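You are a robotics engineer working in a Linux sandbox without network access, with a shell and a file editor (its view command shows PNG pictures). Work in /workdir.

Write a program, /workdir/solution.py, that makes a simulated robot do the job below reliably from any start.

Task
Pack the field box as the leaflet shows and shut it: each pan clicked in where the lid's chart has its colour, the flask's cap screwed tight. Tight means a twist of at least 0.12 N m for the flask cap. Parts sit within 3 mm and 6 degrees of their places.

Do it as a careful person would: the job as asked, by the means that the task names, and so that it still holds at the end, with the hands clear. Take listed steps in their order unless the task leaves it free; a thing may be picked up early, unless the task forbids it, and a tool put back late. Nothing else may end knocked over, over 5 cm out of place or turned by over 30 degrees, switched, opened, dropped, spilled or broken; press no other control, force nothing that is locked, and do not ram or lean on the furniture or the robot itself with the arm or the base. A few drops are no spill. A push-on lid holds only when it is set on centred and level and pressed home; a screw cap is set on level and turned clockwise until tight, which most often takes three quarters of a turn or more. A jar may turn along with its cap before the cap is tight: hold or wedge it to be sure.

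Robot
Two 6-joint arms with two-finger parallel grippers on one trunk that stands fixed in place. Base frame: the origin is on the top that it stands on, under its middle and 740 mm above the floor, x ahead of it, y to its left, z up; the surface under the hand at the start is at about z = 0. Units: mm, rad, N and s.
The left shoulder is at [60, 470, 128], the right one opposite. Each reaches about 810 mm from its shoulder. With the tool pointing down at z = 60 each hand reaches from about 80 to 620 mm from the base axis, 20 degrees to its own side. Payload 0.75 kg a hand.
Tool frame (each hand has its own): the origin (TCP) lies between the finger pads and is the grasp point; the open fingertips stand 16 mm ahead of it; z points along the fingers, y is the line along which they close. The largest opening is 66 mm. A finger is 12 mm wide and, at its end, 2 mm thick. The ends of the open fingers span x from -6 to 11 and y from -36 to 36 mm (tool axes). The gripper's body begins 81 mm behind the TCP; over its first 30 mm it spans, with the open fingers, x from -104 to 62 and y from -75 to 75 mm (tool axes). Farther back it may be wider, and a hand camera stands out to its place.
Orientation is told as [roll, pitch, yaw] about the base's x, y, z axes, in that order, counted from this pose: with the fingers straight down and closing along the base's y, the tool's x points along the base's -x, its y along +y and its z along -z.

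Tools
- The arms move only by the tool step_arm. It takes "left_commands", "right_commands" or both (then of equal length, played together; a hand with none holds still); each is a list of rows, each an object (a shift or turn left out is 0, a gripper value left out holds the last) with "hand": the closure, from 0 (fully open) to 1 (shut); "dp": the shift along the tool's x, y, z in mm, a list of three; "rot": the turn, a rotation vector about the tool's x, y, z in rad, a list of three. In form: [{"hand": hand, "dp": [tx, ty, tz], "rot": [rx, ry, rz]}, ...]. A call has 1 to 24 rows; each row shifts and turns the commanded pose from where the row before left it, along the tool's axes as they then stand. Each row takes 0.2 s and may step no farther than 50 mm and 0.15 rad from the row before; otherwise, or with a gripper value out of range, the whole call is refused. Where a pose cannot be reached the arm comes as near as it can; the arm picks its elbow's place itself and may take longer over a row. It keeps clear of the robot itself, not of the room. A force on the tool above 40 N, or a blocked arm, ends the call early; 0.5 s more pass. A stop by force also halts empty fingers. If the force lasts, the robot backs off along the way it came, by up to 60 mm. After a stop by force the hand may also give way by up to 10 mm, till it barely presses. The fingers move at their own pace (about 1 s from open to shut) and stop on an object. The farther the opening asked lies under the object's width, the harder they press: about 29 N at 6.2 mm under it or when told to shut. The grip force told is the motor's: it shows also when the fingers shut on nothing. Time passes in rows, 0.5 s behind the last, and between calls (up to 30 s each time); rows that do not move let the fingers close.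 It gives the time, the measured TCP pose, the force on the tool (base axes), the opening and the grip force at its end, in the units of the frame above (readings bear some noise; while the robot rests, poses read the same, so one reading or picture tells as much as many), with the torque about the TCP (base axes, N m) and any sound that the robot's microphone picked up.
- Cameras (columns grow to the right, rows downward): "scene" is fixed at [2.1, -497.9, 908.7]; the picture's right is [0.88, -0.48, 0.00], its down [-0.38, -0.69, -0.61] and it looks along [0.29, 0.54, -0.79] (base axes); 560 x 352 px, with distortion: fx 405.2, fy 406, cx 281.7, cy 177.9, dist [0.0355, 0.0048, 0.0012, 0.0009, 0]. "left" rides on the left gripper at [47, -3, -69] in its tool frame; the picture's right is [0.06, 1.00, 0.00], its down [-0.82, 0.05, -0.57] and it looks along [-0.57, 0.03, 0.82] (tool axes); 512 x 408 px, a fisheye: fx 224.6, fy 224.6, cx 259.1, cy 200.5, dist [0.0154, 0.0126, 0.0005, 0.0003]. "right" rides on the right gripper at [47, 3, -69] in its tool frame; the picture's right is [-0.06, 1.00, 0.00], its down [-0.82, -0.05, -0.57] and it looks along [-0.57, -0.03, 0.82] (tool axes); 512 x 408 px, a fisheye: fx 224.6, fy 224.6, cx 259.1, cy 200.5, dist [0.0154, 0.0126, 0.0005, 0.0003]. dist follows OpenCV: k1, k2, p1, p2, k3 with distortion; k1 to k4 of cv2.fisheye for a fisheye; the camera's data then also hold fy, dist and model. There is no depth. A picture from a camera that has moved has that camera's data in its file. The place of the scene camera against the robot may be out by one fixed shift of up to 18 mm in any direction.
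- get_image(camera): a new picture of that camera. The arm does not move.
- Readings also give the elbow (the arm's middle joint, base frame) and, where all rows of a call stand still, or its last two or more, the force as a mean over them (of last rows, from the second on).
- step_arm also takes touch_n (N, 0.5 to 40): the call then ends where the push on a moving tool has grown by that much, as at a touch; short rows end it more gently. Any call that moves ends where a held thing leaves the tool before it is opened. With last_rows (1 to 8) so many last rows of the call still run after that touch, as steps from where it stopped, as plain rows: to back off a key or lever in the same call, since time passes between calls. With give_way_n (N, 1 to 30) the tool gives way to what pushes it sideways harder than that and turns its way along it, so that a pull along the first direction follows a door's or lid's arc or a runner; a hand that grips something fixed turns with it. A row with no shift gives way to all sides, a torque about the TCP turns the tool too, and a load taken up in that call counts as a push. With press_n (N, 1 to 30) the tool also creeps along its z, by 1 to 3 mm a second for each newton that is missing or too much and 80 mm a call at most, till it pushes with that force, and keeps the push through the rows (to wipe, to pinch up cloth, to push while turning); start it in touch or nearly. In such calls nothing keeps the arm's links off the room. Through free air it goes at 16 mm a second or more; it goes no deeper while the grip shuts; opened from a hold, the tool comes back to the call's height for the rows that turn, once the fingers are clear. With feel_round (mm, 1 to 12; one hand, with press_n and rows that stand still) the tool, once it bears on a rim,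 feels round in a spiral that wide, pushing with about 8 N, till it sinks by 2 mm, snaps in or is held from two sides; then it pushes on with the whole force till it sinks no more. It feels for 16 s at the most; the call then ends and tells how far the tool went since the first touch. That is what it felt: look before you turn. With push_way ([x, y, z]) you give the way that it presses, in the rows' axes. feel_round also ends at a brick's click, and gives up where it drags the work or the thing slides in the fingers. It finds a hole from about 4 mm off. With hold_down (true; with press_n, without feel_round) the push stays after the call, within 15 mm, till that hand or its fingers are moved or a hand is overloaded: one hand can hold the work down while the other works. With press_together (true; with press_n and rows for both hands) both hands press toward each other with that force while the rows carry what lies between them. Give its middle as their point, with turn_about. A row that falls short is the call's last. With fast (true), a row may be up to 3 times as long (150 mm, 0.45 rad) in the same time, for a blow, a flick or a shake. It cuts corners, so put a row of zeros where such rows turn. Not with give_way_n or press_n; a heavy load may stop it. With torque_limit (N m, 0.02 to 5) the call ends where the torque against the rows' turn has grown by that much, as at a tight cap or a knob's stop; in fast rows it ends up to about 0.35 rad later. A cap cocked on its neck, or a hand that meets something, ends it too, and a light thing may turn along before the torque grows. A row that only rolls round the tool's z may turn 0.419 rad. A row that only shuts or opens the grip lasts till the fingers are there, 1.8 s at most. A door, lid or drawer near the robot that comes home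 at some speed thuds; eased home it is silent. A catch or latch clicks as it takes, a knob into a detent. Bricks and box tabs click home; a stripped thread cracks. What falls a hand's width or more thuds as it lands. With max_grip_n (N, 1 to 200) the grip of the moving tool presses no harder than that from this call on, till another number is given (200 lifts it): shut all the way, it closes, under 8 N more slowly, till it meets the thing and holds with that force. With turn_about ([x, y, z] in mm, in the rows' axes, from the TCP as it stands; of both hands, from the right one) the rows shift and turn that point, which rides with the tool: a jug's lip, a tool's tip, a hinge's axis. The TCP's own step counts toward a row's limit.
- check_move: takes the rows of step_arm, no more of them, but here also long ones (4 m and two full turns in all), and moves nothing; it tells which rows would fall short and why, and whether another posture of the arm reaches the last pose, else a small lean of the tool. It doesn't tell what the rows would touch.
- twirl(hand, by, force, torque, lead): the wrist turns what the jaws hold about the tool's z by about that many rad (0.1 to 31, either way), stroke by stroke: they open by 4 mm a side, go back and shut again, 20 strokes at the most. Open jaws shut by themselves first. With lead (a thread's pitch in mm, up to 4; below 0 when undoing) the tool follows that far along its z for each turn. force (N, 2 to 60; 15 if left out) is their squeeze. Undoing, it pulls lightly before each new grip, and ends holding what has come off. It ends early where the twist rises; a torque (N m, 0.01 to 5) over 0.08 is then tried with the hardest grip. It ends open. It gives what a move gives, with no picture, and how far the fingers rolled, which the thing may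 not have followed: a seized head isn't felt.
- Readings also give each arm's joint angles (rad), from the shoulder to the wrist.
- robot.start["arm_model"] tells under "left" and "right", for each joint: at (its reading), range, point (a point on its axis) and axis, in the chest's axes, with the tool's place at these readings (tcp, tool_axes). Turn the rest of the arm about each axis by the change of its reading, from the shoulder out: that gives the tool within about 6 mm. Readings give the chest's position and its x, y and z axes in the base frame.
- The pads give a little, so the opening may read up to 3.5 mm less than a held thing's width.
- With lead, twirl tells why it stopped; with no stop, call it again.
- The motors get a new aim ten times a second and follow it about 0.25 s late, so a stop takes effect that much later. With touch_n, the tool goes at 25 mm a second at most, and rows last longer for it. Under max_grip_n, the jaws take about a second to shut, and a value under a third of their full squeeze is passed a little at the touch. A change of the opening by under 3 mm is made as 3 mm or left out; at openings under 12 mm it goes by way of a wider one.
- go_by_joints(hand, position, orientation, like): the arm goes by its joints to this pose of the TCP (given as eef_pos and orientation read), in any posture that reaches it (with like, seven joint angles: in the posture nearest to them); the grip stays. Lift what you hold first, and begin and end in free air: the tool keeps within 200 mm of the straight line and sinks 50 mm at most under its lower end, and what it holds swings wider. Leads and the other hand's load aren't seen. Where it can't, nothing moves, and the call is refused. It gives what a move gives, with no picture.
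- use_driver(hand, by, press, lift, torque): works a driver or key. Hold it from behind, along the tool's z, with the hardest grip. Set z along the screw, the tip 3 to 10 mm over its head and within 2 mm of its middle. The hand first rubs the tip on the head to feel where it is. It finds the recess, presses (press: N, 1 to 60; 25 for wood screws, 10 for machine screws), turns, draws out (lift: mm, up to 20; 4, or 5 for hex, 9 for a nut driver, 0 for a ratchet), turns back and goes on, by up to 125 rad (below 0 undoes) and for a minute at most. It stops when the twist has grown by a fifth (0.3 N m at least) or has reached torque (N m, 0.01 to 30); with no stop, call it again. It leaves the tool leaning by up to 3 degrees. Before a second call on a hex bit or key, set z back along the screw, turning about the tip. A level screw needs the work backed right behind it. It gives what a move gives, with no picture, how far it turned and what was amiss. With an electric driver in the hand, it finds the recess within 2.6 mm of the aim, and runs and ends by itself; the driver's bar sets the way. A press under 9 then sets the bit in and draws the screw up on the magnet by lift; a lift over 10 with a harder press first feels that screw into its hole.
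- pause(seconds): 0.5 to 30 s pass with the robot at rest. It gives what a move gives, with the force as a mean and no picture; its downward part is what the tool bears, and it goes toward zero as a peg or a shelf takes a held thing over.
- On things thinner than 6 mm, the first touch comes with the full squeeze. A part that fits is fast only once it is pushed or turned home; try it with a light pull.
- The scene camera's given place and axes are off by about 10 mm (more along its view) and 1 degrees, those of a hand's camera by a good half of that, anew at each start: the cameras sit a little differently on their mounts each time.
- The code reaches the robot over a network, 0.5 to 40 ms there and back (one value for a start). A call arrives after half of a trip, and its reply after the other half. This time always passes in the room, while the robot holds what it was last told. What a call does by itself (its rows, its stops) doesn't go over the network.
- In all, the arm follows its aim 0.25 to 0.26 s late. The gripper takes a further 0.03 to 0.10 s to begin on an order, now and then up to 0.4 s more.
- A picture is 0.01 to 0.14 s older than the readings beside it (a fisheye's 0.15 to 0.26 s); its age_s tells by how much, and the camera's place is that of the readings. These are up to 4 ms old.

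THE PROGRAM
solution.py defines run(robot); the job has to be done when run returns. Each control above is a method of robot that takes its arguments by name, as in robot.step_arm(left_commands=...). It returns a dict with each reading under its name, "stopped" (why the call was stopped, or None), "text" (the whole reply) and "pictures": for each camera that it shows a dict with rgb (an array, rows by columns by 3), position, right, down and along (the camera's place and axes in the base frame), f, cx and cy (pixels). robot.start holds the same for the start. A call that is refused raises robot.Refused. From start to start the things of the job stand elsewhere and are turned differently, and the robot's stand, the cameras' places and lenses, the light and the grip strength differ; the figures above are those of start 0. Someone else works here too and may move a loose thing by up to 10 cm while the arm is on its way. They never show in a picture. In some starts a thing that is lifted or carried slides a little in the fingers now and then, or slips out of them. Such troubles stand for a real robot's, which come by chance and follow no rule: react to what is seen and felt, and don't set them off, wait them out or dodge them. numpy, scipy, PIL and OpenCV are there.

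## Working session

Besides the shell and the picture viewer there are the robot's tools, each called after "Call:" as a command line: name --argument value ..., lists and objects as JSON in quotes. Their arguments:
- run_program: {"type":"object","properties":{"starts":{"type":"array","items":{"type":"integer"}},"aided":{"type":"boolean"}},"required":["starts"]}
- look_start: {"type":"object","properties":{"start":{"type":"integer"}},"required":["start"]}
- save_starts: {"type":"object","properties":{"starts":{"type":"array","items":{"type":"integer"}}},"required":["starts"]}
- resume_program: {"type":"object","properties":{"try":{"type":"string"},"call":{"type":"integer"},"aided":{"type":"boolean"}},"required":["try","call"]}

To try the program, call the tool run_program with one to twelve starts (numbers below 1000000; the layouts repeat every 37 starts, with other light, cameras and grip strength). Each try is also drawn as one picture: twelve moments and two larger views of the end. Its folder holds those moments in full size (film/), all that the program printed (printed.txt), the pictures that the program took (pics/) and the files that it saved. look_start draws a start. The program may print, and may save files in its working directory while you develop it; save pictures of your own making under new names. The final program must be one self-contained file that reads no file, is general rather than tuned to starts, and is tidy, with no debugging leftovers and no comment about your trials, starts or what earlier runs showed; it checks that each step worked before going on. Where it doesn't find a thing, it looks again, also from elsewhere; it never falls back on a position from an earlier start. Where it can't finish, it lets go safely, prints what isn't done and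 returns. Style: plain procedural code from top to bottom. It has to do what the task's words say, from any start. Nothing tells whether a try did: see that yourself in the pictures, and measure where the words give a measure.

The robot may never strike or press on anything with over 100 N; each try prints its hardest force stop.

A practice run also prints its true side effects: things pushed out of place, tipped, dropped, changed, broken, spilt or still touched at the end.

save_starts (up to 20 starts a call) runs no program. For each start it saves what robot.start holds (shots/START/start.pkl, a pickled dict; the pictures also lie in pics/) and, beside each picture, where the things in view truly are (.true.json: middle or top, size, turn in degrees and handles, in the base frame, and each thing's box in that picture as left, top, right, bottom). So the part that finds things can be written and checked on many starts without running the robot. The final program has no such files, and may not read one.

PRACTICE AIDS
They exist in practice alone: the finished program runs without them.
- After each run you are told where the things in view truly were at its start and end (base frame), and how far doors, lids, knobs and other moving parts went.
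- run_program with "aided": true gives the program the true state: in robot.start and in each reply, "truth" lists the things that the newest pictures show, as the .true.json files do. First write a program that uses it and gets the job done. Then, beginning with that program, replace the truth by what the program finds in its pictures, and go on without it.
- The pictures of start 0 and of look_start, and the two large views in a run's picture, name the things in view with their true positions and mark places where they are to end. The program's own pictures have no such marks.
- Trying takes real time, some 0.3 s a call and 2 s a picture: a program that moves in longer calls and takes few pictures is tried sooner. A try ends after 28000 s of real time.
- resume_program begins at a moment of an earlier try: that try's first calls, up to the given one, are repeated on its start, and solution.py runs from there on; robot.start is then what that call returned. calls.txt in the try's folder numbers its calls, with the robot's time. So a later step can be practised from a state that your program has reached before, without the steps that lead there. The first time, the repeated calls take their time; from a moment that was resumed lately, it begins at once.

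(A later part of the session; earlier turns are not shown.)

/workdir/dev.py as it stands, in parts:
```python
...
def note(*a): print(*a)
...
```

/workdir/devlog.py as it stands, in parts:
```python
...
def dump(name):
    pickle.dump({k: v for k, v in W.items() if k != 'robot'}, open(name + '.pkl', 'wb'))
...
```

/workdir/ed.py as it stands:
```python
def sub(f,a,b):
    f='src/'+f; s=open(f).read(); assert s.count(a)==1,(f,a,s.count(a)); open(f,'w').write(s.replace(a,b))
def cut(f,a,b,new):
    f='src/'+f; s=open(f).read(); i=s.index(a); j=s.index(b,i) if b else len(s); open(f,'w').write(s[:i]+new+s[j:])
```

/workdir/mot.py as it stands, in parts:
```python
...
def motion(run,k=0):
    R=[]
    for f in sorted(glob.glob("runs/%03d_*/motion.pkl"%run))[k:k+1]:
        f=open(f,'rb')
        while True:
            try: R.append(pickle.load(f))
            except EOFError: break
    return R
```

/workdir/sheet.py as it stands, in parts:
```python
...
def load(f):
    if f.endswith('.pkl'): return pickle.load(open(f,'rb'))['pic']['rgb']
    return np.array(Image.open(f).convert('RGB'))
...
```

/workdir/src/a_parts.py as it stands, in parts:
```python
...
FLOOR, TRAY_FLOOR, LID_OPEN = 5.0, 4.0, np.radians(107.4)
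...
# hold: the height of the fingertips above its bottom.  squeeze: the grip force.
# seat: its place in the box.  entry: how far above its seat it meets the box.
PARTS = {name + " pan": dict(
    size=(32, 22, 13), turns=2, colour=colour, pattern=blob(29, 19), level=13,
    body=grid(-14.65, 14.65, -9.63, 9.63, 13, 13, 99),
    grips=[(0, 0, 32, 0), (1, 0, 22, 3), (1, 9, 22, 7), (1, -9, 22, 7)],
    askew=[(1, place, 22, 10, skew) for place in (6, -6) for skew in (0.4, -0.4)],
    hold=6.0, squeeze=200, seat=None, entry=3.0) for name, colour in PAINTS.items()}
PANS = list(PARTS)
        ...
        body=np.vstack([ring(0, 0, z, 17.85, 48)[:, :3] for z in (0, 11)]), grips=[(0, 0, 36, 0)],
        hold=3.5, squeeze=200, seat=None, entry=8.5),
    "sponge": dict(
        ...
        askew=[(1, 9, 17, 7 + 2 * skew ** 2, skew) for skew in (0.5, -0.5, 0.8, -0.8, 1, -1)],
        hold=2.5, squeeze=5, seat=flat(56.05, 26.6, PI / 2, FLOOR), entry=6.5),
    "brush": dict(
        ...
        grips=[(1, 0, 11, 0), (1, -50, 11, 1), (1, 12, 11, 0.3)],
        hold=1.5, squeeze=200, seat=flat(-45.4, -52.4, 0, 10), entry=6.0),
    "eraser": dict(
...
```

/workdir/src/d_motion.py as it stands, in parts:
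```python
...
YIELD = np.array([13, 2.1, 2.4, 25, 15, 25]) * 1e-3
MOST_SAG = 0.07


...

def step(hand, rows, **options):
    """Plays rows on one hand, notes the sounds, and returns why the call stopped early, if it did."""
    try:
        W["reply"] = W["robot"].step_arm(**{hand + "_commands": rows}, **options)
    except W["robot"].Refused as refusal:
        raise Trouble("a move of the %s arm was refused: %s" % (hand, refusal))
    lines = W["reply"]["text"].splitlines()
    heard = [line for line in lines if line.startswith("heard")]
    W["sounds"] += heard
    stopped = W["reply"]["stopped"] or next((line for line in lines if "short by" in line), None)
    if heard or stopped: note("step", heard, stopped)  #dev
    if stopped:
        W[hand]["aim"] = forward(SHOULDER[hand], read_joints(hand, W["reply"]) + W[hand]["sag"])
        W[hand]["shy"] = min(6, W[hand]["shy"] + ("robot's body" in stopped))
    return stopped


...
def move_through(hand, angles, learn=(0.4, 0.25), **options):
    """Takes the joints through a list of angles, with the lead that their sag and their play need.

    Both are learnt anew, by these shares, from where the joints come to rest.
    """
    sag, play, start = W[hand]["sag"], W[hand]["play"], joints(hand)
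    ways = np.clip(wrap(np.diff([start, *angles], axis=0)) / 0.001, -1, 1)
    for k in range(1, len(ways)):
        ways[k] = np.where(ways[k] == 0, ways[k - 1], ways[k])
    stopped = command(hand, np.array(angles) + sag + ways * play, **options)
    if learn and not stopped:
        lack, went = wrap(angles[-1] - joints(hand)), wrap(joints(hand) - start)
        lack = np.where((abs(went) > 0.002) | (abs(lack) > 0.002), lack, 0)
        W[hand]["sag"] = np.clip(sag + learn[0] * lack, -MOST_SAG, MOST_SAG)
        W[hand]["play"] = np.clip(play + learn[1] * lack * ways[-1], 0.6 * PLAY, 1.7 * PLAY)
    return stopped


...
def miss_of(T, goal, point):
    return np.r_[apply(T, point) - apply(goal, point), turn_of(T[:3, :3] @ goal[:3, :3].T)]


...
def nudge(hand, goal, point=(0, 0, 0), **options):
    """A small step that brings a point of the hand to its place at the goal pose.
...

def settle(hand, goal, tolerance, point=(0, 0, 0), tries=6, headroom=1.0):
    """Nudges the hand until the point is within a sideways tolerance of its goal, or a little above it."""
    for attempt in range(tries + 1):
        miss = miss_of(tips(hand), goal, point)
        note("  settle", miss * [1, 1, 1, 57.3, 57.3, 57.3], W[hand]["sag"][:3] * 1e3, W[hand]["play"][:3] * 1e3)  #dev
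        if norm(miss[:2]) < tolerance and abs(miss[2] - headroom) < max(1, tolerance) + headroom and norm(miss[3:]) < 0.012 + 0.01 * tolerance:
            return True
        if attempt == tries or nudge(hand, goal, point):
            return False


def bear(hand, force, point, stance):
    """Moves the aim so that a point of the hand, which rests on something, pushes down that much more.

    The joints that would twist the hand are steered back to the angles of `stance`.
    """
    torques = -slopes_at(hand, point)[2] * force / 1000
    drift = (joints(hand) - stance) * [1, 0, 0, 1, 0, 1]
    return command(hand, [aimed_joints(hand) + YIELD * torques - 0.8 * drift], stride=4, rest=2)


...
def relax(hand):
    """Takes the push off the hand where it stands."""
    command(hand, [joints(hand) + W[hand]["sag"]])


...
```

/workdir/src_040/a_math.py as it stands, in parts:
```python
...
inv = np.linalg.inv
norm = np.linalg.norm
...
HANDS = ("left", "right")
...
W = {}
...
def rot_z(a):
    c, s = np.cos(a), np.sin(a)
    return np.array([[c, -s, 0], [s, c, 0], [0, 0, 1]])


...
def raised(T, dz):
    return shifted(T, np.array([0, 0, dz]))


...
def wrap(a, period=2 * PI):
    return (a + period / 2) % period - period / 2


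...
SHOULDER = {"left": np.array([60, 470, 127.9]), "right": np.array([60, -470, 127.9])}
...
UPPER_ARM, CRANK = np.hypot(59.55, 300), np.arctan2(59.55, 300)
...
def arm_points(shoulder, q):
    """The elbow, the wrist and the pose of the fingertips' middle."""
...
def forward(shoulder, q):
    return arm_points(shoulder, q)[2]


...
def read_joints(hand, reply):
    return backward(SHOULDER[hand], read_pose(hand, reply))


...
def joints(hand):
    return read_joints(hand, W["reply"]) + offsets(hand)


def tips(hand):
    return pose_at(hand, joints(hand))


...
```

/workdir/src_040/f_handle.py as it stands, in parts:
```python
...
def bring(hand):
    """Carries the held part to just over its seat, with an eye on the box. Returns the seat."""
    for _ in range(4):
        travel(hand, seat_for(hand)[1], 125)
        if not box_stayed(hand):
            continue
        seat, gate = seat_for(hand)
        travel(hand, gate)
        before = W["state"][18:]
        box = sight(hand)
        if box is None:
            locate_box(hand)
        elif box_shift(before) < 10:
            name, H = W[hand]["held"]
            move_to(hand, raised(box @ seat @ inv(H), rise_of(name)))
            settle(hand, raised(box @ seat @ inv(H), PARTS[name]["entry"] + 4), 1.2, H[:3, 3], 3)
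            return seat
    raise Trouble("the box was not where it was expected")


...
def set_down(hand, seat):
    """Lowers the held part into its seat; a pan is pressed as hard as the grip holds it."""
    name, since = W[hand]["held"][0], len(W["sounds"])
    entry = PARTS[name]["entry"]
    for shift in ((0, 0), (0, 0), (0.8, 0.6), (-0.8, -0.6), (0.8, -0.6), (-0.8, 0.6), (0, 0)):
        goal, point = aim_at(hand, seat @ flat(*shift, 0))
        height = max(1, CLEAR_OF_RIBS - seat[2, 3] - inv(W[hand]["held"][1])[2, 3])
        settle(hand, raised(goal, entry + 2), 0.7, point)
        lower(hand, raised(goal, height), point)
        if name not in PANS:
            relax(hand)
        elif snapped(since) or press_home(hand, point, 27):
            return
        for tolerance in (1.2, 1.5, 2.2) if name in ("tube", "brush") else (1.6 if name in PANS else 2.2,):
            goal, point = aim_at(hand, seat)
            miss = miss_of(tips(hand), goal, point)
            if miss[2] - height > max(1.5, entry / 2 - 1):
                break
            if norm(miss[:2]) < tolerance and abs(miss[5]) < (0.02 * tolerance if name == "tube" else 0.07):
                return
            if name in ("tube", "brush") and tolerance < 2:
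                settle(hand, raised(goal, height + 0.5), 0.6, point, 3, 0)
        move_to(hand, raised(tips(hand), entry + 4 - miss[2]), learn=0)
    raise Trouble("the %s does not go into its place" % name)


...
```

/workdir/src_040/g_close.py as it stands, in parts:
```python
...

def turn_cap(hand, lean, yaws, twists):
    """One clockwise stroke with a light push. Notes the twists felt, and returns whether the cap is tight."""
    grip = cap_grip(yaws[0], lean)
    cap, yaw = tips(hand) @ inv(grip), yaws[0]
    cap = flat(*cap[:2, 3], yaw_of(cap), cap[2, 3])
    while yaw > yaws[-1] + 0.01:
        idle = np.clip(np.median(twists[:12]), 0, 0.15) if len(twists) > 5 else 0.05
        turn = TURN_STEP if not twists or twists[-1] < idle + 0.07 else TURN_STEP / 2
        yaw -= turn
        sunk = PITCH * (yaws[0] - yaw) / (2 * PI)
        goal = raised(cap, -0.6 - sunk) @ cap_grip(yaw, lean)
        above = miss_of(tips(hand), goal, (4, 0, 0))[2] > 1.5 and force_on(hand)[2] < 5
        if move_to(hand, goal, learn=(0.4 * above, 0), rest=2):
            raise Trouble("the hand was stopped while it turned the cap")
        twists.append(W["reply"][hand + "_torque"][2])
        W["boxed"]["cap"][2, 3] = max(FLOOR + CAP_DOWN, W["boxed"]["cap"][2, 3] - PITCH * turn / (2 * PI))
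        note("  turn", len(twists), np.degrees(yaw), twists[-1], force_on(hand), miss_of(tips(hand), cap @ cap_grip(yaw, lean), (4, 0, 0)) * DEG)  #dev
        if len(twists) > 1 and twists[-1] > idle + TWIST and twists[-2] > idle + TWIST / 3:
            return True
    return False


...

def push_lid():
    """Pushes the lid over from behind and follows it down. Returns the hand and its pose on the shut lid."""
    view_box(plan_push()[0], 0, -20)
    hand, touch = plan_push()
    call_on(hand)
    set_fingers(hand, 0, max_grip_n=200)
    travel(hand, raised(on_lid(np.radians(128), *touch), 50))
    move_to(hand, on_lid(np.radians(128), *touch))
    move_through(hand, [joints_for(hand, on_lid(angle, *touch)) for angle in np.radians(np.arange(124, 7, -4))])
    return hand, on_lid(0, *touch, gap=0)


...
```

```bash
cd /workdir; cat > tmp/sagfit.py <<'EOF'
exec(open('dev.py').read())
import pickle,glob
def motion(d):
    f=open(d+'/motion.pkl','rb'); R=[]
    try:
        while 1: R.append(pickle.load(f))
    except EOFError: return R
def grav(q):
    e,w,T=arm_points(np.zeros(3),q); u=rot_z(q[0])[:,0]
    return np.array([e@u,(w-e)@u,(T[:3,3]-w)@u])/300
D={j:[] for j in range(6)}
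dirs=sorted(glob.glob('runs/044_*')+glob.glob('runs/040_*')+glob.glob('runs/038_*'))
for k,d in enumerate(dirs):
    R=[r for r in motion(d) if not r['stopped'] and not set(r['who'])&{'lower','bear','relax','turn_cap','push_lid'}]
    for r in R:
        for j in range(6):
            went=wrap(r['q1'][j]-r['q0'][j])
            if abs(went)<0.003: continue
            if len(r['aims'])>1:
                dd=np.diff(r['aims'][:,j]); dd=dd[abs(dd)>1e-4]
                if not len(dd) or abs(dd[-1])<0.004 or (np.sign(dd[-3:])!=np.sign(dd[-1])).any(): continue
                s=np.sign(dd[-1])
            else: s=np.sign(went)
            D[j].append(np.r_[2*k+HANDS.index(r['hand']),s,grav(r['q1']),wrap(r['aims'][-1][j]-r['q1'][j])*1e3,(r['sag'][j]+s*r['play'][j])*1e3,len(r['aims'])>1,went*1e3,'nudge' in r['who'],r['t0']])
pickle.dump(D,open('tmp/sagD.pkl','wb'))
for j in range(6):
    A=np.array(D[j]); run,s,g,y,cur,multi,went,nud=A[:,0],A[:,1],A[:,2:5],A[:,5],A[:,6],A[:,7],A[:,8],A[:,9]
    print('j',j+1,'n',len(y))
    for name,m in (('multi',multi>0),('single big',(multi==0)&(abs(went)>15)),('single small',(multi==0)&(abs(went)<=15))):
        X=np.c_[1+0*s,g,s,s[:,None]*g][m]; c=np.linalg.lstsq(X,y[m],rcond=None)[0]; e=y[m]-X@c
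        print('  %-12s n%4d learn %.1f (s-bias %.1f) fit %.1f'%(name,m.sum(),(y-cur)[m].std(),((y-cur)*s)[m].mean(),e.std()),np.round(c,1))
EOF
python3 tmp/sagfit.py
```

```text
j 1 n 2123
  multi        n1842 learn 9.6 (s-bias -4.7) fit 8.0 [ -7.3  -3.4   9.9   0.3  14.9   0.7 -15.8   0. ]
  single big   n   2 learn 1.6 (s-bias -2.6) fit 0.0 [ 1.1 -1.5  0.7 -0.1  1.1 -1.5  0.7 -0.1]
  single small n 279 learn 4.7 (s-bias -2.3) fit 4.0 [  5.4   2.7  -8.    0.1  10.2   7.6 -14.7  -0.2]
j 2 n 3442
  multi        n2387 learn 14.4 (s-bias -8.2) fit 8.6 [  6.8 -21.1  -6.5   5.8   4.9   7.2   4.5   1.7]
  single big   n 537 learn 5.3 (s-bias -1.7) fit 6.9 [ 18.4 -11.9 -24.2   1.6   8.8   8.1  -1.2  -0.4]
  single small n 518 learn 6.3 (s-bias 0.8) fit 8.5 [  4.3 -18.7  -6.6   9.1  47.4  19.5 -50.1 -13.8]
j 3 n 3321
  multi        n2429 learn 10.9 (s-bias -2.9) fit 12.6 [  2.2   7.5  -8.1 -11.1   8.9  -2.5  -1.7   1.2]
  single big   n 498 learn 6.8 (s-bias -2.8) fit 9.2 [-18.4   1.5  21.1  -7.2   1.2  -3.3   8.8   0.5]
  single small n 394 learn 10.5 (s-bias -5.2) fit 9.7 [  9.7  11.2 -21.9   2.5  33.   -5.6 -30.4  -2.4]
j 4 n 1486
  multi        n 536 learn 6.6 (s-bias -0.1) fit 11.9 [-17.9   2.6  16.3   8.6   7.2   3.2  -5.3  -6.4]
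  single big   n 103 learn 5.4 (s-bias -1.9) fit 12.8 [  4.6  21.2 -17.7   8.5  26.   14.2 -34.7  -7.3]
  single small n 847 learn 3.9 (s-bias -1.8) fit 12.3 [-29.9  -1.5  31.7   9.6  -1.8  -1.    6.5   0.8]
j 5 n 3428
  multi        n2075 learn 7.4 (s-bias -0.8) fit 8.7 [ 10.9  -3.2 -12.7   2.2   9.1  -1.   -5.4   1.1]
  single big   n 731 learn 6.2 (s-bias -0.3) fit 8.0 [ 23.4   3.3 -31.2  -7.4  21.    3.  -21.8  -6.9]
  single small n 622 learn 6.6 (s-bias -2.6) fit 6.9 [-40.  -24.7  58.9   5.1  25.8  -1.3 -25.   -7.2]
j 6 n 3509
  multi        n2572 learn 8.5 (s-bias 1.4) fit 9.8 [ 2.9 -3.2  1.2 -1.3  2.7  0.5  0.3 -3.4]
  single big   n 145 learn 6.0 (s-bias -2.4) fit 8.5 [ 0.6 -6.3  4.7 -3.8  1.4  3.3 -2.   1.7]
  single small n 792 learn 4.8 (s-bias -1.9) fit 6.6 [ 12.2   1.  -12.4  -3.3  22.2  11.5 -31.6  -0.6]
```

```bash
cd /workdir; cat > tmp/sagfit2.py <<'EOF'
exec(open('dev.py').read())
import pickle,glob,collections
def motion(d):
    f=open(d+'/motion.pkl','rb'); R=[]
    try:
        while 1: R.append(pickle.load(f))
    except EOFError: return R
dirs=sorted(sum((glob.glob('runs/%03d_*'%int(r)) for r in sys.argv[1:]),[]))
D=collections.defaultdict(list)
for k,d in enumerate(dirs):
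    R=[r for r in motion(d) if not r['stopped'] and not set(r['who'])&{'lower','bear','relax','turn_cap','push_lid','screw_cap'}]
    last={}
    for r in R:
        kind='travel' if 'travel' in r['who'] else ('nudge' if 'nudge' in r['who'] else 'move')+('N' if len(r['aims'])>1 else '1')
        for j in range(6):
            A=np.r_[r['q0'][j]+r['sag'][j],r['aims'][:,j]]
            # recover target and way
            went=wrap(r['q1'][j]-r['q0'][j])
            prev=A[-2]; dd=wrap(A[-1]-prev)
            if len(r['aims'])==1:
                if abs(dd)<r['play'][j]+0.001: continue
                s=np.sign(dd); want=abs(dd)-r['play'][j]
            else:
                df=np.diff(r['aims'][:,j]); df=df[abs(df)>1e-6]
                if not len(df) or abs(df[-1])<0.002 or (np.sign(df[-2:])!=np.sign(df[-1])).any(): continue
                s=np.sign(df[-1]); want=abs(df[-1])
            lack=wrap(r['aims'][-1][j]-r['sag'][j]-s*r['play'][j]-r['q1'][j])*1e3
            D[j,kind].append((s,lack,want*1e3,r['play'][j]*1e3,np.sin(r['q1'][1]+CRANK)-np.sin(r['q0'][1]+CRANK)))
for j in range(6):
    for kind in ('travel','moveN','move1','nudgeN','nudge1'):
        A=np.array(D[j,kind])
        if len(A)<30: continue
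        s,l,w,p,dg=A.T
        X=np.c_[1+0*s,s,dg]; c=np.linalg.lstsq(X,l,rcond=None)[0]
        print('j%d %-7s n%4d sd %.1f  mad %.1f mean %.1f s-bias %.1f dg %.1f res %.1f play %.1f step %.0f'%(j+1,kind,len(A),l.std(),1.48*np.median(abs(l)),*c,(l-X@c).std(),p.mean(),np.median(w)))
EOF
python3 tmp/sagfit2.py 38 40 44
```

```text
j1 travel  n1569 sd 10.3  mad 8.3 mean 0.5 s-bias -5.5 dg -3.8 res 8.5 play 3.3 step 58
j1 moveN   n 268 sd 4.5  mad 4.3 mean 0.4 s-bias -1.9 dg -4.4 res 4.0 play 3.1 step 12
j1 nudgeN  n 160 sd 3.9  mad 3.5 mean 0.1 s-bias -0.2 dg -4.7 res 3.9 play 3.0 step 6
j1 nudge1  n 409 sd 2.9  mad 2.9 mean 0.0 s-bias 0.7 dg -6.8 res 2.8 play 3.2 step 4
j2 travel  n1646 sd 16.7  mad 16.7 mean 0.5 s-bias -3.9 dg -19.4 res 9.2 play 13.0 step 46
j2 moveN   n 599 sd 7.1  mad 5.9 mean -1.1 s-bias 3.6 dg -93.2 res 6.5 play 11.9 step 25
j2 move1   n 430 sd 8.1  mad 6.9 mean -3.6 s-bias 4.9 dg -350.0 res 5.8 play 12.3 step 23
j2 nudgeN  n 209 sd 5.9  mad 5.1 mean 1.1 s-bias -0.4 dg -20.2 res 5.8 play 12.6 step 38
j2 nudge1  n 949 sd 5.0  mad 3.5 mean -0.2 s-bias 1.8 dg -91.3 res 4.8 play 12.2 step 6
j3 travel  n1633 sd 12.4  mad 9.3 mean 0.2 s-bias -2.4 dg 4.1 res 11.5 play 7.9 step 61
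j3 moveN   n 603 sd 7.9  mad 5.8 mean -0.6 s-bias -1.2 dg 7.1 res 7.8 play 7.7 step 30
j3 move1   n 440 sd 6.5  mad 5.7 mean 0.5 s-bias -2.2 dg 50.3 res 6.4 play 7.8 step 16
j3 nudgeN  n 210 sd 5.8  mad 4.4 mean 2.4 s-bias -1.2 dg -9.7 res 5.8 play 7.6 step 25
j3 nudge1  n 255 sd 5.2  mad 4.0 mean 0.2 s-bias 1.2 dg -24.0 res 5.1 play 7.8 step 19
j4 travel  n 312 sd 8.4  mad 7.3 mean 0.9 s-bias -0.6 dg 2.4 res 8.2 play 2.9 step 7
j4 moveN   n 255 sd 4.0  mad 3.8 mean -0.6 s-bias -0.4 dg -5.0 res 4.0 play 3.0 step 6
j4 move1   n 121 sd 4.3  mad 3.6 mean 0.5 s-bias -1.4 dg 17.2 res 4.1 play 3.0 step 6
j4 nudgeN  n 162 sd 4.1  mad 4.3 mean 0.4 s-bias 0.5 dg -0.4 res 4.0 play 2.9 step 6
j4 nudge1  n1044 sd 3.3  mad 3.0 mean 0.0 s-bias -0.2 dg 4.1 res 3.3 play 3.0 step 5
j5 travel  n1447 sd 8.1  mad 6.7 mean 0.2 s-bias -1.5 dg -2.1 res 7.8 play 3.7 step 14
j5 moveN   n 602 sd 5.6  mad 4.7 mean 0.6 s-bias 0.1 dg -1.9 res 5.6 play 3.5 step 53
j5 move1   n 440 sd 7.0  mad 5.0 mean -0.1 s-bias -0.2 dg -30.5 res 7.0 play 3.4 step 40
j5 nudgeN  n 211 sd 5.3  mad 4.4 mean -1.9 s-bias 1.1 dg 30.1 res 5.2 play 3.3 step 61
j5 nudge1  n1072 sd 6.1  mad 4.3 mean -0.2 s-bias -0.3 dg -10.7 res 6.1 play 3.3 step 6
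j6 travel  n2067 sd 9.0  mad 7.5 mean 0.1 s-bias 1.5 dg -2.7 res 8.8 play 1.8 step 117
j6 moveN   n 399 sd 5.2  mad 4.7 mean 0.9 s-bias 1.4 dg -1.5 res 5.0 play 1.8 step 12
j6 move1   n 160 sd 5.0  mad 4.1 mean -0.4 s-bias 0.4 dg -16.4 res 4.9 play 1.8 step 10
j6 nudgeN  n 187 sd 6.0  mad 5.5 mean -0.8 s-bias 1.2 dg 7.9 res 5.9 play 1.8 step 11
j6 nudge1  n1060 sd 4.2  mad 4.0 mean -0.2 s-bias 0.6 dg 24.6 res 4.2 play 1.9 step 5
```

```bash
cd /workdir; cp -r src src_044; cat > tmp/e.py <<'EOF'
from ed import *
sub('d_motion.py','''MOST_SAG = 0.07
''','''MOST_SAG, SHOULDER_SAG = 0.07, 0.019
''')
sub('d_motion.py','''def step(hand''','''def holding(hand, q):
    """Where the joints have to be aimed to stay at these angles under the arm's weight."""
    return q + W[hand]["sag"] - [0, SHOULDER_SAG * np.sin(q[1] + CRANK), 0, 0, 0, 0]


def step(hand''')
sub('d_motion.py','forward(SHOULDER[hand], read_joints(hand, W["reply"]) + W[hand]["sag"])','forward(SHOULDER[hand], holding(hand, read_joints(hand, W["reply"])))')
sub('d_motion.py','np.array(angles) + sag + ways * play','[holding(hand, q) for q in angles] + ways * play')
sub('d_motion.py','[joints(hand) + W[hand]["sag"]]','[holding(hand, joints(hand))]')
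cut('d_motion.py','def settle','def bear','''def settle(hand, goal, tolerance, point=(0, 0, 0), tries=6, headroom=1.0, dip=np.inf):
    """Nudges the hand until the point is within a sideways tolerance of its goal, or a little above it.

    A point that has sunk by more than `dip` is not drawn up again.
    """
    for left in range(tries, -1, -1):
        miss = miss_of(tips(hand), goal, point)
        note("  settle", miss * [1, 1, 1, 57.3, 57.3, 57.3], W[hand]["sag"][:3] * 1e3, W[hand]["play"][:3] * 1e3)  #dev
        there = (norm(miss[:2]) < tolerance and abs(miss[2] - headroom) < max(1, tolerance) + headroom
                 and norm(miss[3:]) < 0.012 + 0.01 * tolerance)
        if there or miss[2] < -dip or not left or nudge(hand, goal, point):
            return


''')
sub('f_handle.py','''            settle(hand, raised(box @ seat @ inv(H), PARTS[name]["entry"] + 4), 1.2, H[:3, 3], 3)
''','''            entry = PARTS[name]["entry"]
            settle(hand, raised(box @ seat @ inv(H), entry + 4), 1.2, H[:3, 3], 3, dip=entry / 2 + 4)
''')
sub('f_handle.py','''    entry = PARTS[name]["entry"]
    for shift''','''    entry, tolerances = PARTS[name]["entry"], PARTS[name].get("tolerances", [2.2])
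    for shift''')
sub('f_handle.py','settle(hand, raised(goal, entry + 2), 0.7, point)','settle(hand, raised(goal, entry + 2), 0.7, point, dip=entry / 2 + 2)')
sub('f_handle.py','for tolerance in (1.2, 1.5, 2.2) if name in ("tube", "brush") else (1.6 if name in PANS else 2.2,):','for tolerance in tolerances:')
sub('f_handle.py','if name in ("tube", "brush") and tolerance < 2:','if tolerance < tolerances[-1]:')
sub('a_parts.py','seat=None, entry=3.0)','seat=None, entry=3.0, tolerances=[1.6])')
sub('a_parts.py','seat=None, entry=8.5)','seat=None, entry=8.5, tolerances=[4])')
sub('a_parts.py','PI / 2, FLOOR), entry=6.5)','PI / 2, FLOOR), entry=6.5, tolerances=[1.2, 1.5, 2.2])')
sub('a_parts.py','0, 10), entry=6.0)','0, 10), entry=6.0, tolerances=[1.2, 1.5, 2.2])')
sub('a_parts.py','''# seat: its place in the box.  entry: how far above its seat it meets the box.
''','''# seat: its place in the box.  entry: how far above its seat it meets the box.
# tolerances: how far off its seat it may be let go, at the first look and after each correction.
''')
EOF
python3 tmp/e.py; grep -n "settle(" src/*.py | grep -E "if |= " ; sh mk.sh; python3 -c "import solution"
```

```text
(no output)
```

Call:
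run_program --starts '[6,23,18,3,10,8]' --aided true

```text
start 6: the program ran to its end; ended at 965 s after 722 calls; force stops 0; side effects: none; picture: runs/045_start6/film.png
truly, at the start (base frame, mm): field box middle [234.0, 20.0, 16.0], turned -91.0 degrees; white gouache tube middle [384.0, 227.0, 12.0], turned -87.0 degrees; water flask middle [354.0, -187.0, 18.0], turned -90.0 degrees; pocket sponge middle [354.0, -337.0, 15.0], turned -85.0 degrees; pink eraser middle [384.0, 282.0, 12.0], turned 0.0 degrees; pocket brush middle [183.0, -262.0, 18.0], turned -90.0 degrees; mixing insert middle [259.0, -262.0, 10.0], turned -90.0 degrees; lemon pan middle [106.0, 349.0, 7.0], turned 22.0 degrees; tangerine pan middle [300.0, 282.0, 11.0], turned -86.0 degrees; vermilion pan middle [235.0, 291.0, 11.0], turned 135.0 degrees; opera pan middle [384.0, 338.0, 11.0], turned -96.0 degrees; mauve pan middle [300.0, 394.0, 11.0], turned -84.0 degrees; azure pan middle [300.0, 226.0, 11.0], turned -89.0 degrees; lagoon pan middle [216.0, 394.0, 11.0], turned -94.0 degrees; leaf green pan middle [300.0, 338.0, 11.0], turned -82.0 degrees; earth brown pan middle [384.0, 394.0, 11.0], turned -87.0 degrees
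truly, at the end (base frame, mm): field box middle [236.0, 25.0, 16.0], turned -91.0 degrees; white gouache tube middle [263.0, -32.0, 13.0], turned -92.0 degrees; water flask middle [276.0, -80.0, 19.0], turned 177.0 degrees; pocket sponge middle [221.0, -80.0, 16.0], turned -91.0 degrees; pink eraser middle [180.0, -58.0, 13.0], turned -91.0 degrees; pocket brush middle [186.0, 70.0, 16.0], turned -91.0 degrees; mixing insert middle [252.0, 70.0, 24.0], turned -91.0 degrees; lemon pan middle [279.0, 124.0, 12.0], turned -91.0 degrees; tangerine pan middle [278.0, 97.0, 12.0], turned -91.0 degrees; vermilion pan middle [277.0, 70.0, 12.0], turned 89.0 degrees; opera pan middle [277.0, 43.0, 12.0], turned -91.0 degrees; mauve pan middle [276.0, 16.0, 12.0], turned -91.0 degrees; azure pan middle [229.0, 125.0, 12.0], turned -92.0 degrees; lagoon pan middle [228.0, 98.0, 12.0], turned -91.0 degrees; leaf green pan middle [227.0, 71.0, 12.0], turned -91.0 degrees; earth brown pan middle [227.0, 44.0, 12.0], turned -91.0 degrees
The box is packed and shut.

start 23: the program ran to its end; ended at 902 s after 675 calls; force stops 0; side effects: none; picture: runs/045_start23/film.png
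truly, at the start (base frame, mm): field box middle [259.0, 28.0, 16.0], turned -88.0 degrees; white gouache tube middle [384.0, 227.0, 12.0], turned -87.0 degrees; water flask middle [366.0, -183.0, 18.0], turned -86.0 degrees; pocket sponge middle [375.0, -332.0, 15.0], turned -81.0 degrees; pink eraser middle [384.0, 282.0, 12.0], turned 0.0 degrees; pocket brush middle [200.0, -268.0, 18.0], turned -86.0 degrees; mixing insert middle [275.0, -263.0, 10.0], turned -86.0 degrees; lemon pan middle [107.0, 221.0, 7.0], turned -81.0 degrees; tangerine pan middle [300.0, 282.0, 11.0], turned -86.0 degrees; vermilion pan middle [126.0, 361.0, 7.0], turned 42.0 degrees; opera pan middle [384.0, 338.0, 11.0], turned -96.0 degrees; mauve pan middle [300.0, 394.0, 11.0], turned -84.0 degrees; azure pan middle [300.0, 226.0, 11.0], turned -89.0 degrees; lagoon pan middle [216.0, 394.0, 11.0], turned -94.0 degrees; leaf green pan middle [300.0, 338.0, 11.0], turned -82.0 degrees; earth brown pan middle [384.0, 394.0, 11.0], turned -87.0 degrees
truly, at the end (base frame, mm): field box middle [263.0, 29.0, 16.0], turned -87.0 degrees; white gouache tube middle [292.0, -25.0, 13.0], turned -88.0 degrees; water flask middle [310.0, -73.0, 19.0], turned -179.0 degrees; pocket sponge middle [257.0, -75.0, 16.0], turned -87.0 degrees; pink eraser middle [214.0, -58.0, 13.0], turned -87.0 degrees; pocket brush middle [209.0, 73.0, 15.0], turned -87.0 degrees; mixing insert middle [277.0, 76.0, 24.0], turned -87.0 degrees; lemon pan middle [298.0, 131.0, 12.0], turned -87.0 degrees; tangerine pan middle [300.0, 104.0, 12.0], turned -87.0 degrees; vermilion pan middle [301.0, 77.0, 12.0], turned 93.0 degrees; opera pan middle [302.0, 50.0, 12.0], turned -87.0 degrees; mauve pan middle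 [304.0, 23.0, 12.0], turned -87.0 degrees; azure pan middle [248.0, 128.0, 12.0], turned -87.0 degrees; lagoon pan middle [250.0, 101.0, 12.0], turned -87.0 degrees; leaf green pan middle [251.0, 74.0, 12.0], turned -87.0 degrees; earth brown pan middle [252.0, 47.0, 12.0], turned -87.0 degrees
The box is packed and shut.

start 18: the program ran to its end; ended at 9842 s after 5426 calls; force stops 9, the hardest at 49 N; side effects: none; picture: runs/045_start18/film.png
truly, at the start (base frame, mm): field box middle [283.0, 83.0, 16.0], turned -167.0 degrees; white gouache tube middle [434.0, 277.0, 12.0], turned -87.0 degrees; water flask middle [422.0, -125.0, 18.0], turned -97.0 degrees; pocket sponge middle [404.0, -274.0, 15.0], turned -92.0 degrees; pink eraser middle [434.0, 332.0, 12.0], turned 0.0 degrees; pocket brush middle [244.0, -178.0, 18.0], turned -97.0 degrees; mixing insert middle [319.0, -188.0, 10.0], turned -97.0 degrees; lemon pan middle [231.0, 287.0, 11.0], turned 176.0 degrees; tangerine pan middle [350.0, 332.0, 11.0], turned -86.0 degrees; vermilion pan middle [196.0, 416.0, 7.0], turned -4.0 degrees; opera pan middle [434.0, 388.0, 11.0], turned -96.0 degrees; mauve pan middle [350.0, 444.0, 11.0], turned -84.0 degrees; azure pan middle [350.0, 276.0, 11.0], turned -89.0 degrees; lagoon pan middle [266.0, 444.0, 11.0], turned -94.0 degrees; leaf green pan middle [350.0, 388.0, 11.0], turned -82.0 degrees; earth brown pan middle [434.0, 444.0, 11.0], turned -87.0 degrees
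truly, at the end (base frame, mm): field box middle [290.0, 84.0, 16.0], turned -167.0 degrees; white gouache tube middle [492.0, 170.0, 31.0], turned 117.0 degrees; water flask middle [198.0, 19.0, 19.0], turned 102.0 degrees; pocket sponge middle [185.0, 70.0, 16.0], turned 13.0 degrees; pink eraser middle [504.0, 198.0, 31.0], turned 22.0 degrees; pocket brush middle [71.0, 116.0, 25.0], turned -49.0 degrees; mixing insert middle [361.0, -144.0, 10.0], turned -180.0 degrees; lemon pan middle [391.0, 148.0, 34.0], turned -12.0 degrees; tangerine pan middle [432.0, 187.0, 29.0], turned -59.0 degrees; vermilion pan middle [118.0, 31.0, 7.0], turned 45.0 degrees; opera pan middle [153.0, -117.0, 7.0], turned -90.0 degrees; mauve pan middle [291.0, 43.0, 12.0], turned -166.0 degrees; azure pan middle [514.0, 136.0, 39.0], turned -67.0 degrees; lagoon pan middle [149.0, 154.0, 7.0], turned -90.0 degrees; leaf green pan middle [416.0, 226.0, 23.0], turned -66.0 degrees; earth brown pan middle [70.0, 99.0, 12.0], turned -59.0 degrees
pected
lagoon pan: the box was lost from sight
lagoon pan: the box was not where it was expected
lagoon pan: the box was not where it was expected
leaf green pan: the leaf green pan is not where it was
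leaf green pan: the fingers did not get round the leaf green pan
leaf green pan: the fingers did not get round the leaf green pan
leaf green pan: the fingers did not get round the leaf green pan
leaf green pan: the leaf green pan is not where it was
leaf green pan: the leaf green pan was not found
earth brown pan: the earth brown pan is not where it was
earth brown pan: the fingers did not get round the earth brown pan
earth brown pan: the earth brown pan does not go into its place
earth brown pan: the earth brown pan is not where it was
earth brown pan: the earth brown pan does not go into its place
earth brown pan: the earth brown pan does not go into its place
earth brown pan: the earth brown pan does not go into its place
earth brown pan: the earth brown pan is not where it was
earth brown pan: the left arm did not get where it should: None
earth brown pan: the earth brown pan was not found
tube: the tube is not where it was
tube: the fingers did not get round the tube
tube: the tube is not where it was
tube: the tube was not found
tube: the left arm did not get where it should: None
tube: the tube is not where it was
tube: no arm can take the tube to its place
tube: the tube is not where it was
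tube: no arm can take the tube to its place
brush: the box was not where it was expected
brush: the brush is not where it was
brush: the brush is not where it was
brush: there is no free way for the left arm
brush: there is no free way for the left arm
brush: there is no free way for the left arm
brush: there is no free way for the left arm
eraser: the eraser is not where it was
eraser: the eraser was not found
eraser: the eraser was not found
eraser: the eraser was not found
eraser: the eraser was not found
eraser: the eraser was not found
eraser: the eraser was not found
eraser: the eraser was not found
eraser: the eraser was not found
eraser: the eraser was not found
insert: the insert does not go into its place
insert: the insert does not go into its place
Not done: packing the lemon pan, packing the tangerine pan, packing the vermilion pan, packing the opera pan, packing the azure pan, packing the lagoon pan, packing the leaf green pan, packing the earth brown pan, packing the tube, packing the brush, packing the eraser, packing the insert, shutting the lid

start 3: the program ran to its end; ended at 1007 s after 684 calls; force stops 0; side effects: none; picture: runs/045_start3/film.png
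truly, at the start (base frame, mm): field box middle [271.0, 19.0, 16.0], turned -12.0 degrees; white gouache tube middle [384.0, 227.0, 12.0], turned -87.0 degrees; water flask middle [375.0, -194.0, 18.0], turned -87.0 degrees; pocket sponge middle [383.0, -344.0, 15.0], turned -82.0 degrees; pink eraser middle [384.0, 282.0, 12.0], turned 0.0 degrees; pocket brush middle [209.0, -278.0, 18.0], turned -87.0 degrees; mixing insert middle [284.0, -274.0, 10.0], turned -87.0 degrees; lemon pan middle [103.0, 297.0, 7.0], turned -150.0 degrees; tangerine pan middle [300.0, 282.0, 11.0], turned -86.0 degrees; vermilion pan middle [223.0, 295.0, 11.0], turned -81.0 degrees; opera pan middle [384.0, 338.0, 11.0], turned -96.0 degrees; mauve pan middle [300.0, 394.0, 11.0], turned -84.0 degrees; azure pan middle [300.0, 226.0, 11.0], turned -89.0 degrees; lagoon pan middle [216.0, 394.0, 11.0], turned -94.0 degrees; leaf green pan middle [300.0, 338.0, 11.0], turned -82.0 degrees; earth brown pan middle [384.0, 394.0, 11.0], turned -87.0 degrees
truly, at the end (base frame, mm): field box middle [272.0, 19.0, 16.0], turned -12.0 degrees; white gouache tube middle [332.0, 33.0, 13.0], turned -12.0 degrees; water flask middle [382.0, 39.0, 19.0], turned -103.0 degrees; pocket sponge middle [372.0, -13.0, 16.0], turned -11.0 degrees; pink eraser middle [345.0, -51.0, 13.0], turned -12.0 degrees; pocket brush middle [217.0, -23.0, 15.0], turned -12.0 degrees; mixing insert middle [230.0, 43.0, 24.0], turned -12.0 degrees; lemon pan middle [182.0, 78.0, 12.0], turned -12.0 degrees; tangerine pan middle [208.0, 73.0, 12.0], turned 168.0 degrees; vermilion pan middle [235.0, 68.0, 12.0], turned 169.0 degrees; opera pan middle [261.0, 62.0, 12.0], turned 169.0 degrees; mauve pan middle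 [288.0, 57.0, 12.0], turned 169.0 degrees; azure pan middle [172.0, 29.0, 12.0], turned 168.0 degrees; lagoon pan middle [198.0, 24.0, 12.0], turned 168.0 degrees; leaf green pan middle [225.0, 19.0, 12.0], turned 168.0 degrees; earth brown pan middle [251.0, 13.0, 12.0], turned 169.0 degrees
The box is packed and shut.

start 10: the program ran to its end; ended at 1107 s after 777 calls; force stops 0; side effects: none; picture: runs/045_start10/film.png
truly, at the start (base frame, mm): field box middle [254.0, 53.0, 16.0], turned -173.0 degrees; white gouache tube middle [424.0, 220.0, 12.0], turned -84.0 degrees; water flask middle [417.0, -156.0, 18.0], turned -100.0 degrees; pocket sponge middle [391.0, -303.0, 15.0], turned -95.0 degrees; pink eraser middle [422.0, 275.0, 12.0], turned 3.0 degrees; pocket brush middle [236.0, -199.0, 18.0], turned -100.0 degrees; mixing insert middle [311.0, -213.0, 10.0], turned -100.0 degrees; lemon pan middle [276.0, 232.0, 11.0], turned 71.0 degrees; tangerine pan middle [338.0, 271.0, 11.0], turned -83.0 degrees; vermilion pan middle [239.0, 271.0, 11.0], turned -83.0 degrees; opera pan middle [419.0, 331.0, 11.0], turned -93.0 degrees; mauve pan middle [333.0, 383.0, 11.0], turned -81.0 degrees; azure pan middle [340.0, 215.0, 11.0], turned -86.0 degrees; lagoon pan middle [249.0, 379.0, 11.0], turned -91.0 degrees; leaf green pan middle [335.0, 327.0, 11.0], turned -79.0 degrees; earth brown pan middle [416.0, 387.0, 11.0], turned -84.0 degrees
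truly, at the end (base frame, mm): field box middle [257.0, 54.0, 16.0], turned -174.0 degrees; white gouache tube middle [203.0, 22.0, 13.0], turned -174.0 degrees; water flask middle [159.0, 1.0, 19.0], turned 5.0 degrees; pocket sponge middle [153.0, 54.0, 16.0], turned 6.0 degrees; pink eraser middle [166.0, 99.0, 13.0], turned 6.0 degrees; pocket brush middle [296.0, 111.0, 15.0], turned -174.0 degrees; mixing insert middle [306.0, 45.0, 24.0], turned -174.0 degrees; lemon pan middle [361.0, 25.0, 12.0], turned 7.0 degrees; tangerine pan middle [334.0, 22.0, 12.0], turned -174.0 degrees; vermilion pan middle [308.0, 19.0, 12.0], turned -174.0 degrees; opera pan middle [281.0, 16.0, 12.0], turned -173.0 degrees; mauve pan middle [254.0, 13.0, 12.0], turned -174.0 degrees; azure pan middle [356.0, 75.0, 12.0], turned -173.0 degrees; lagoon pan middle [329.0, 72.0, 12.0], turned -173.0 degrees; leaf green pan middle [302.0, 69.0, 12.0], turned -173.0 degrees; earth brown pan middle [275.0, 66.0, 12.0], turned -174.0 degrees
black pan: the fingers did not get round the black pan
tube: no arm can take the tube to its place
insert: the insert slipped out of the fingers
The box is packed and shut.

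start 8: the program ran to its end; ended at 912 s after 688 calls; force stops 0; side effects: none; picture: runs/045_start8/film.png
truly, at the start (base frame, mm): field box middle [306.0, 67.0, 16.0], turned -86.0 degrees; white gouache tube middle [447.0, 264.0, 12.0], turned -86.0 degrees; water flask middle [420.0, -139.0, 18.0], turned -88.0 degrees; pocket sponge middle [426.0, -289.0, 15.0], turned -83.0 degrees; pink eraser middle [446.0, 319.0, 12.0], turned 1.0 degrees; pocket brush middle [253.0, -221.0, 18.0], turned -88.0 degrees; mixing insert middle [328.0, -218.0, 10.0], turned -88.0 degrees; lemon pan middle [187.0, 409.0, 7.0], turned 110.0 degrees; tangerine pan middle [362.0, 318.0, 11.0], turned -85.0 degrees; vermilion pan middle [271.0, 287.0, 11.0], turned 144.0 degrees; opera pan middle [446.0, 375.0, 11.0], turned -95.0 degrees; mauve pan middle [361.0, 430.0, 11.0], turned -83.0 degrees; azure pan middle [363.0, 262.0, 11.0], turned -88.0 degrees; lagoon pan middle [277.0, 430.0, 11.0], turned -93.0 degrees; leaf green pan middle [362.0, 374.0, 11.0], turned -81.0 degrees; earth brown pan middle [445.0, 431.0, 11.0], turned -86.0 degrees
truly, at the end (base frame, mm): field box middle [308.0, 67.0, 16.0], turned -86.0 degrees; white gouache tube middle [339.0, 14.0, 13.0], turned -86.0 degrees; water flask middle [358.0, -34.0, 19.0], turned -177.0 degrees; pocket sponge middle [304.0, -39.0, 16.0], turned -85.0 degrees; pink eraser middle [260.0, -21.0, 13.0], turned -86.0 degrees; pocket brush middle [252.0, 107.0, 16.0], turned -86.0 degrees; mixing insert middle [319.0, 113.0, 24.0], turned -85.0 degrees; lemon pan middle [340.0, 169.0, 12.0], turned 94.0 degrees; tangerine pan middle [342.0, 143.0, 12.0], turned -86.0 degrees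; vermilion pan middle [344.0, 116.0, 12.0], turned 94.0 degrees; opera pan middle [346.0, 89.0, 12.0], turned -86.0 degrees; mauve pan middle [348.0, 62.0, 12.0], turned -86.0 degrees; azure pan middle [290.0, 166.0, 12.0], turned -86.0 degrees; lagoon pan middle [292.0, 139.0, 12.0], turned -86.0 degrees; leaf green pan middle [294.0, 112.0, 12.0], turned -86.0 degrees; earth brown pan middle [296.0, 85.0, 12.0], turned -86.0 degrees
The box is packed and shut.
```

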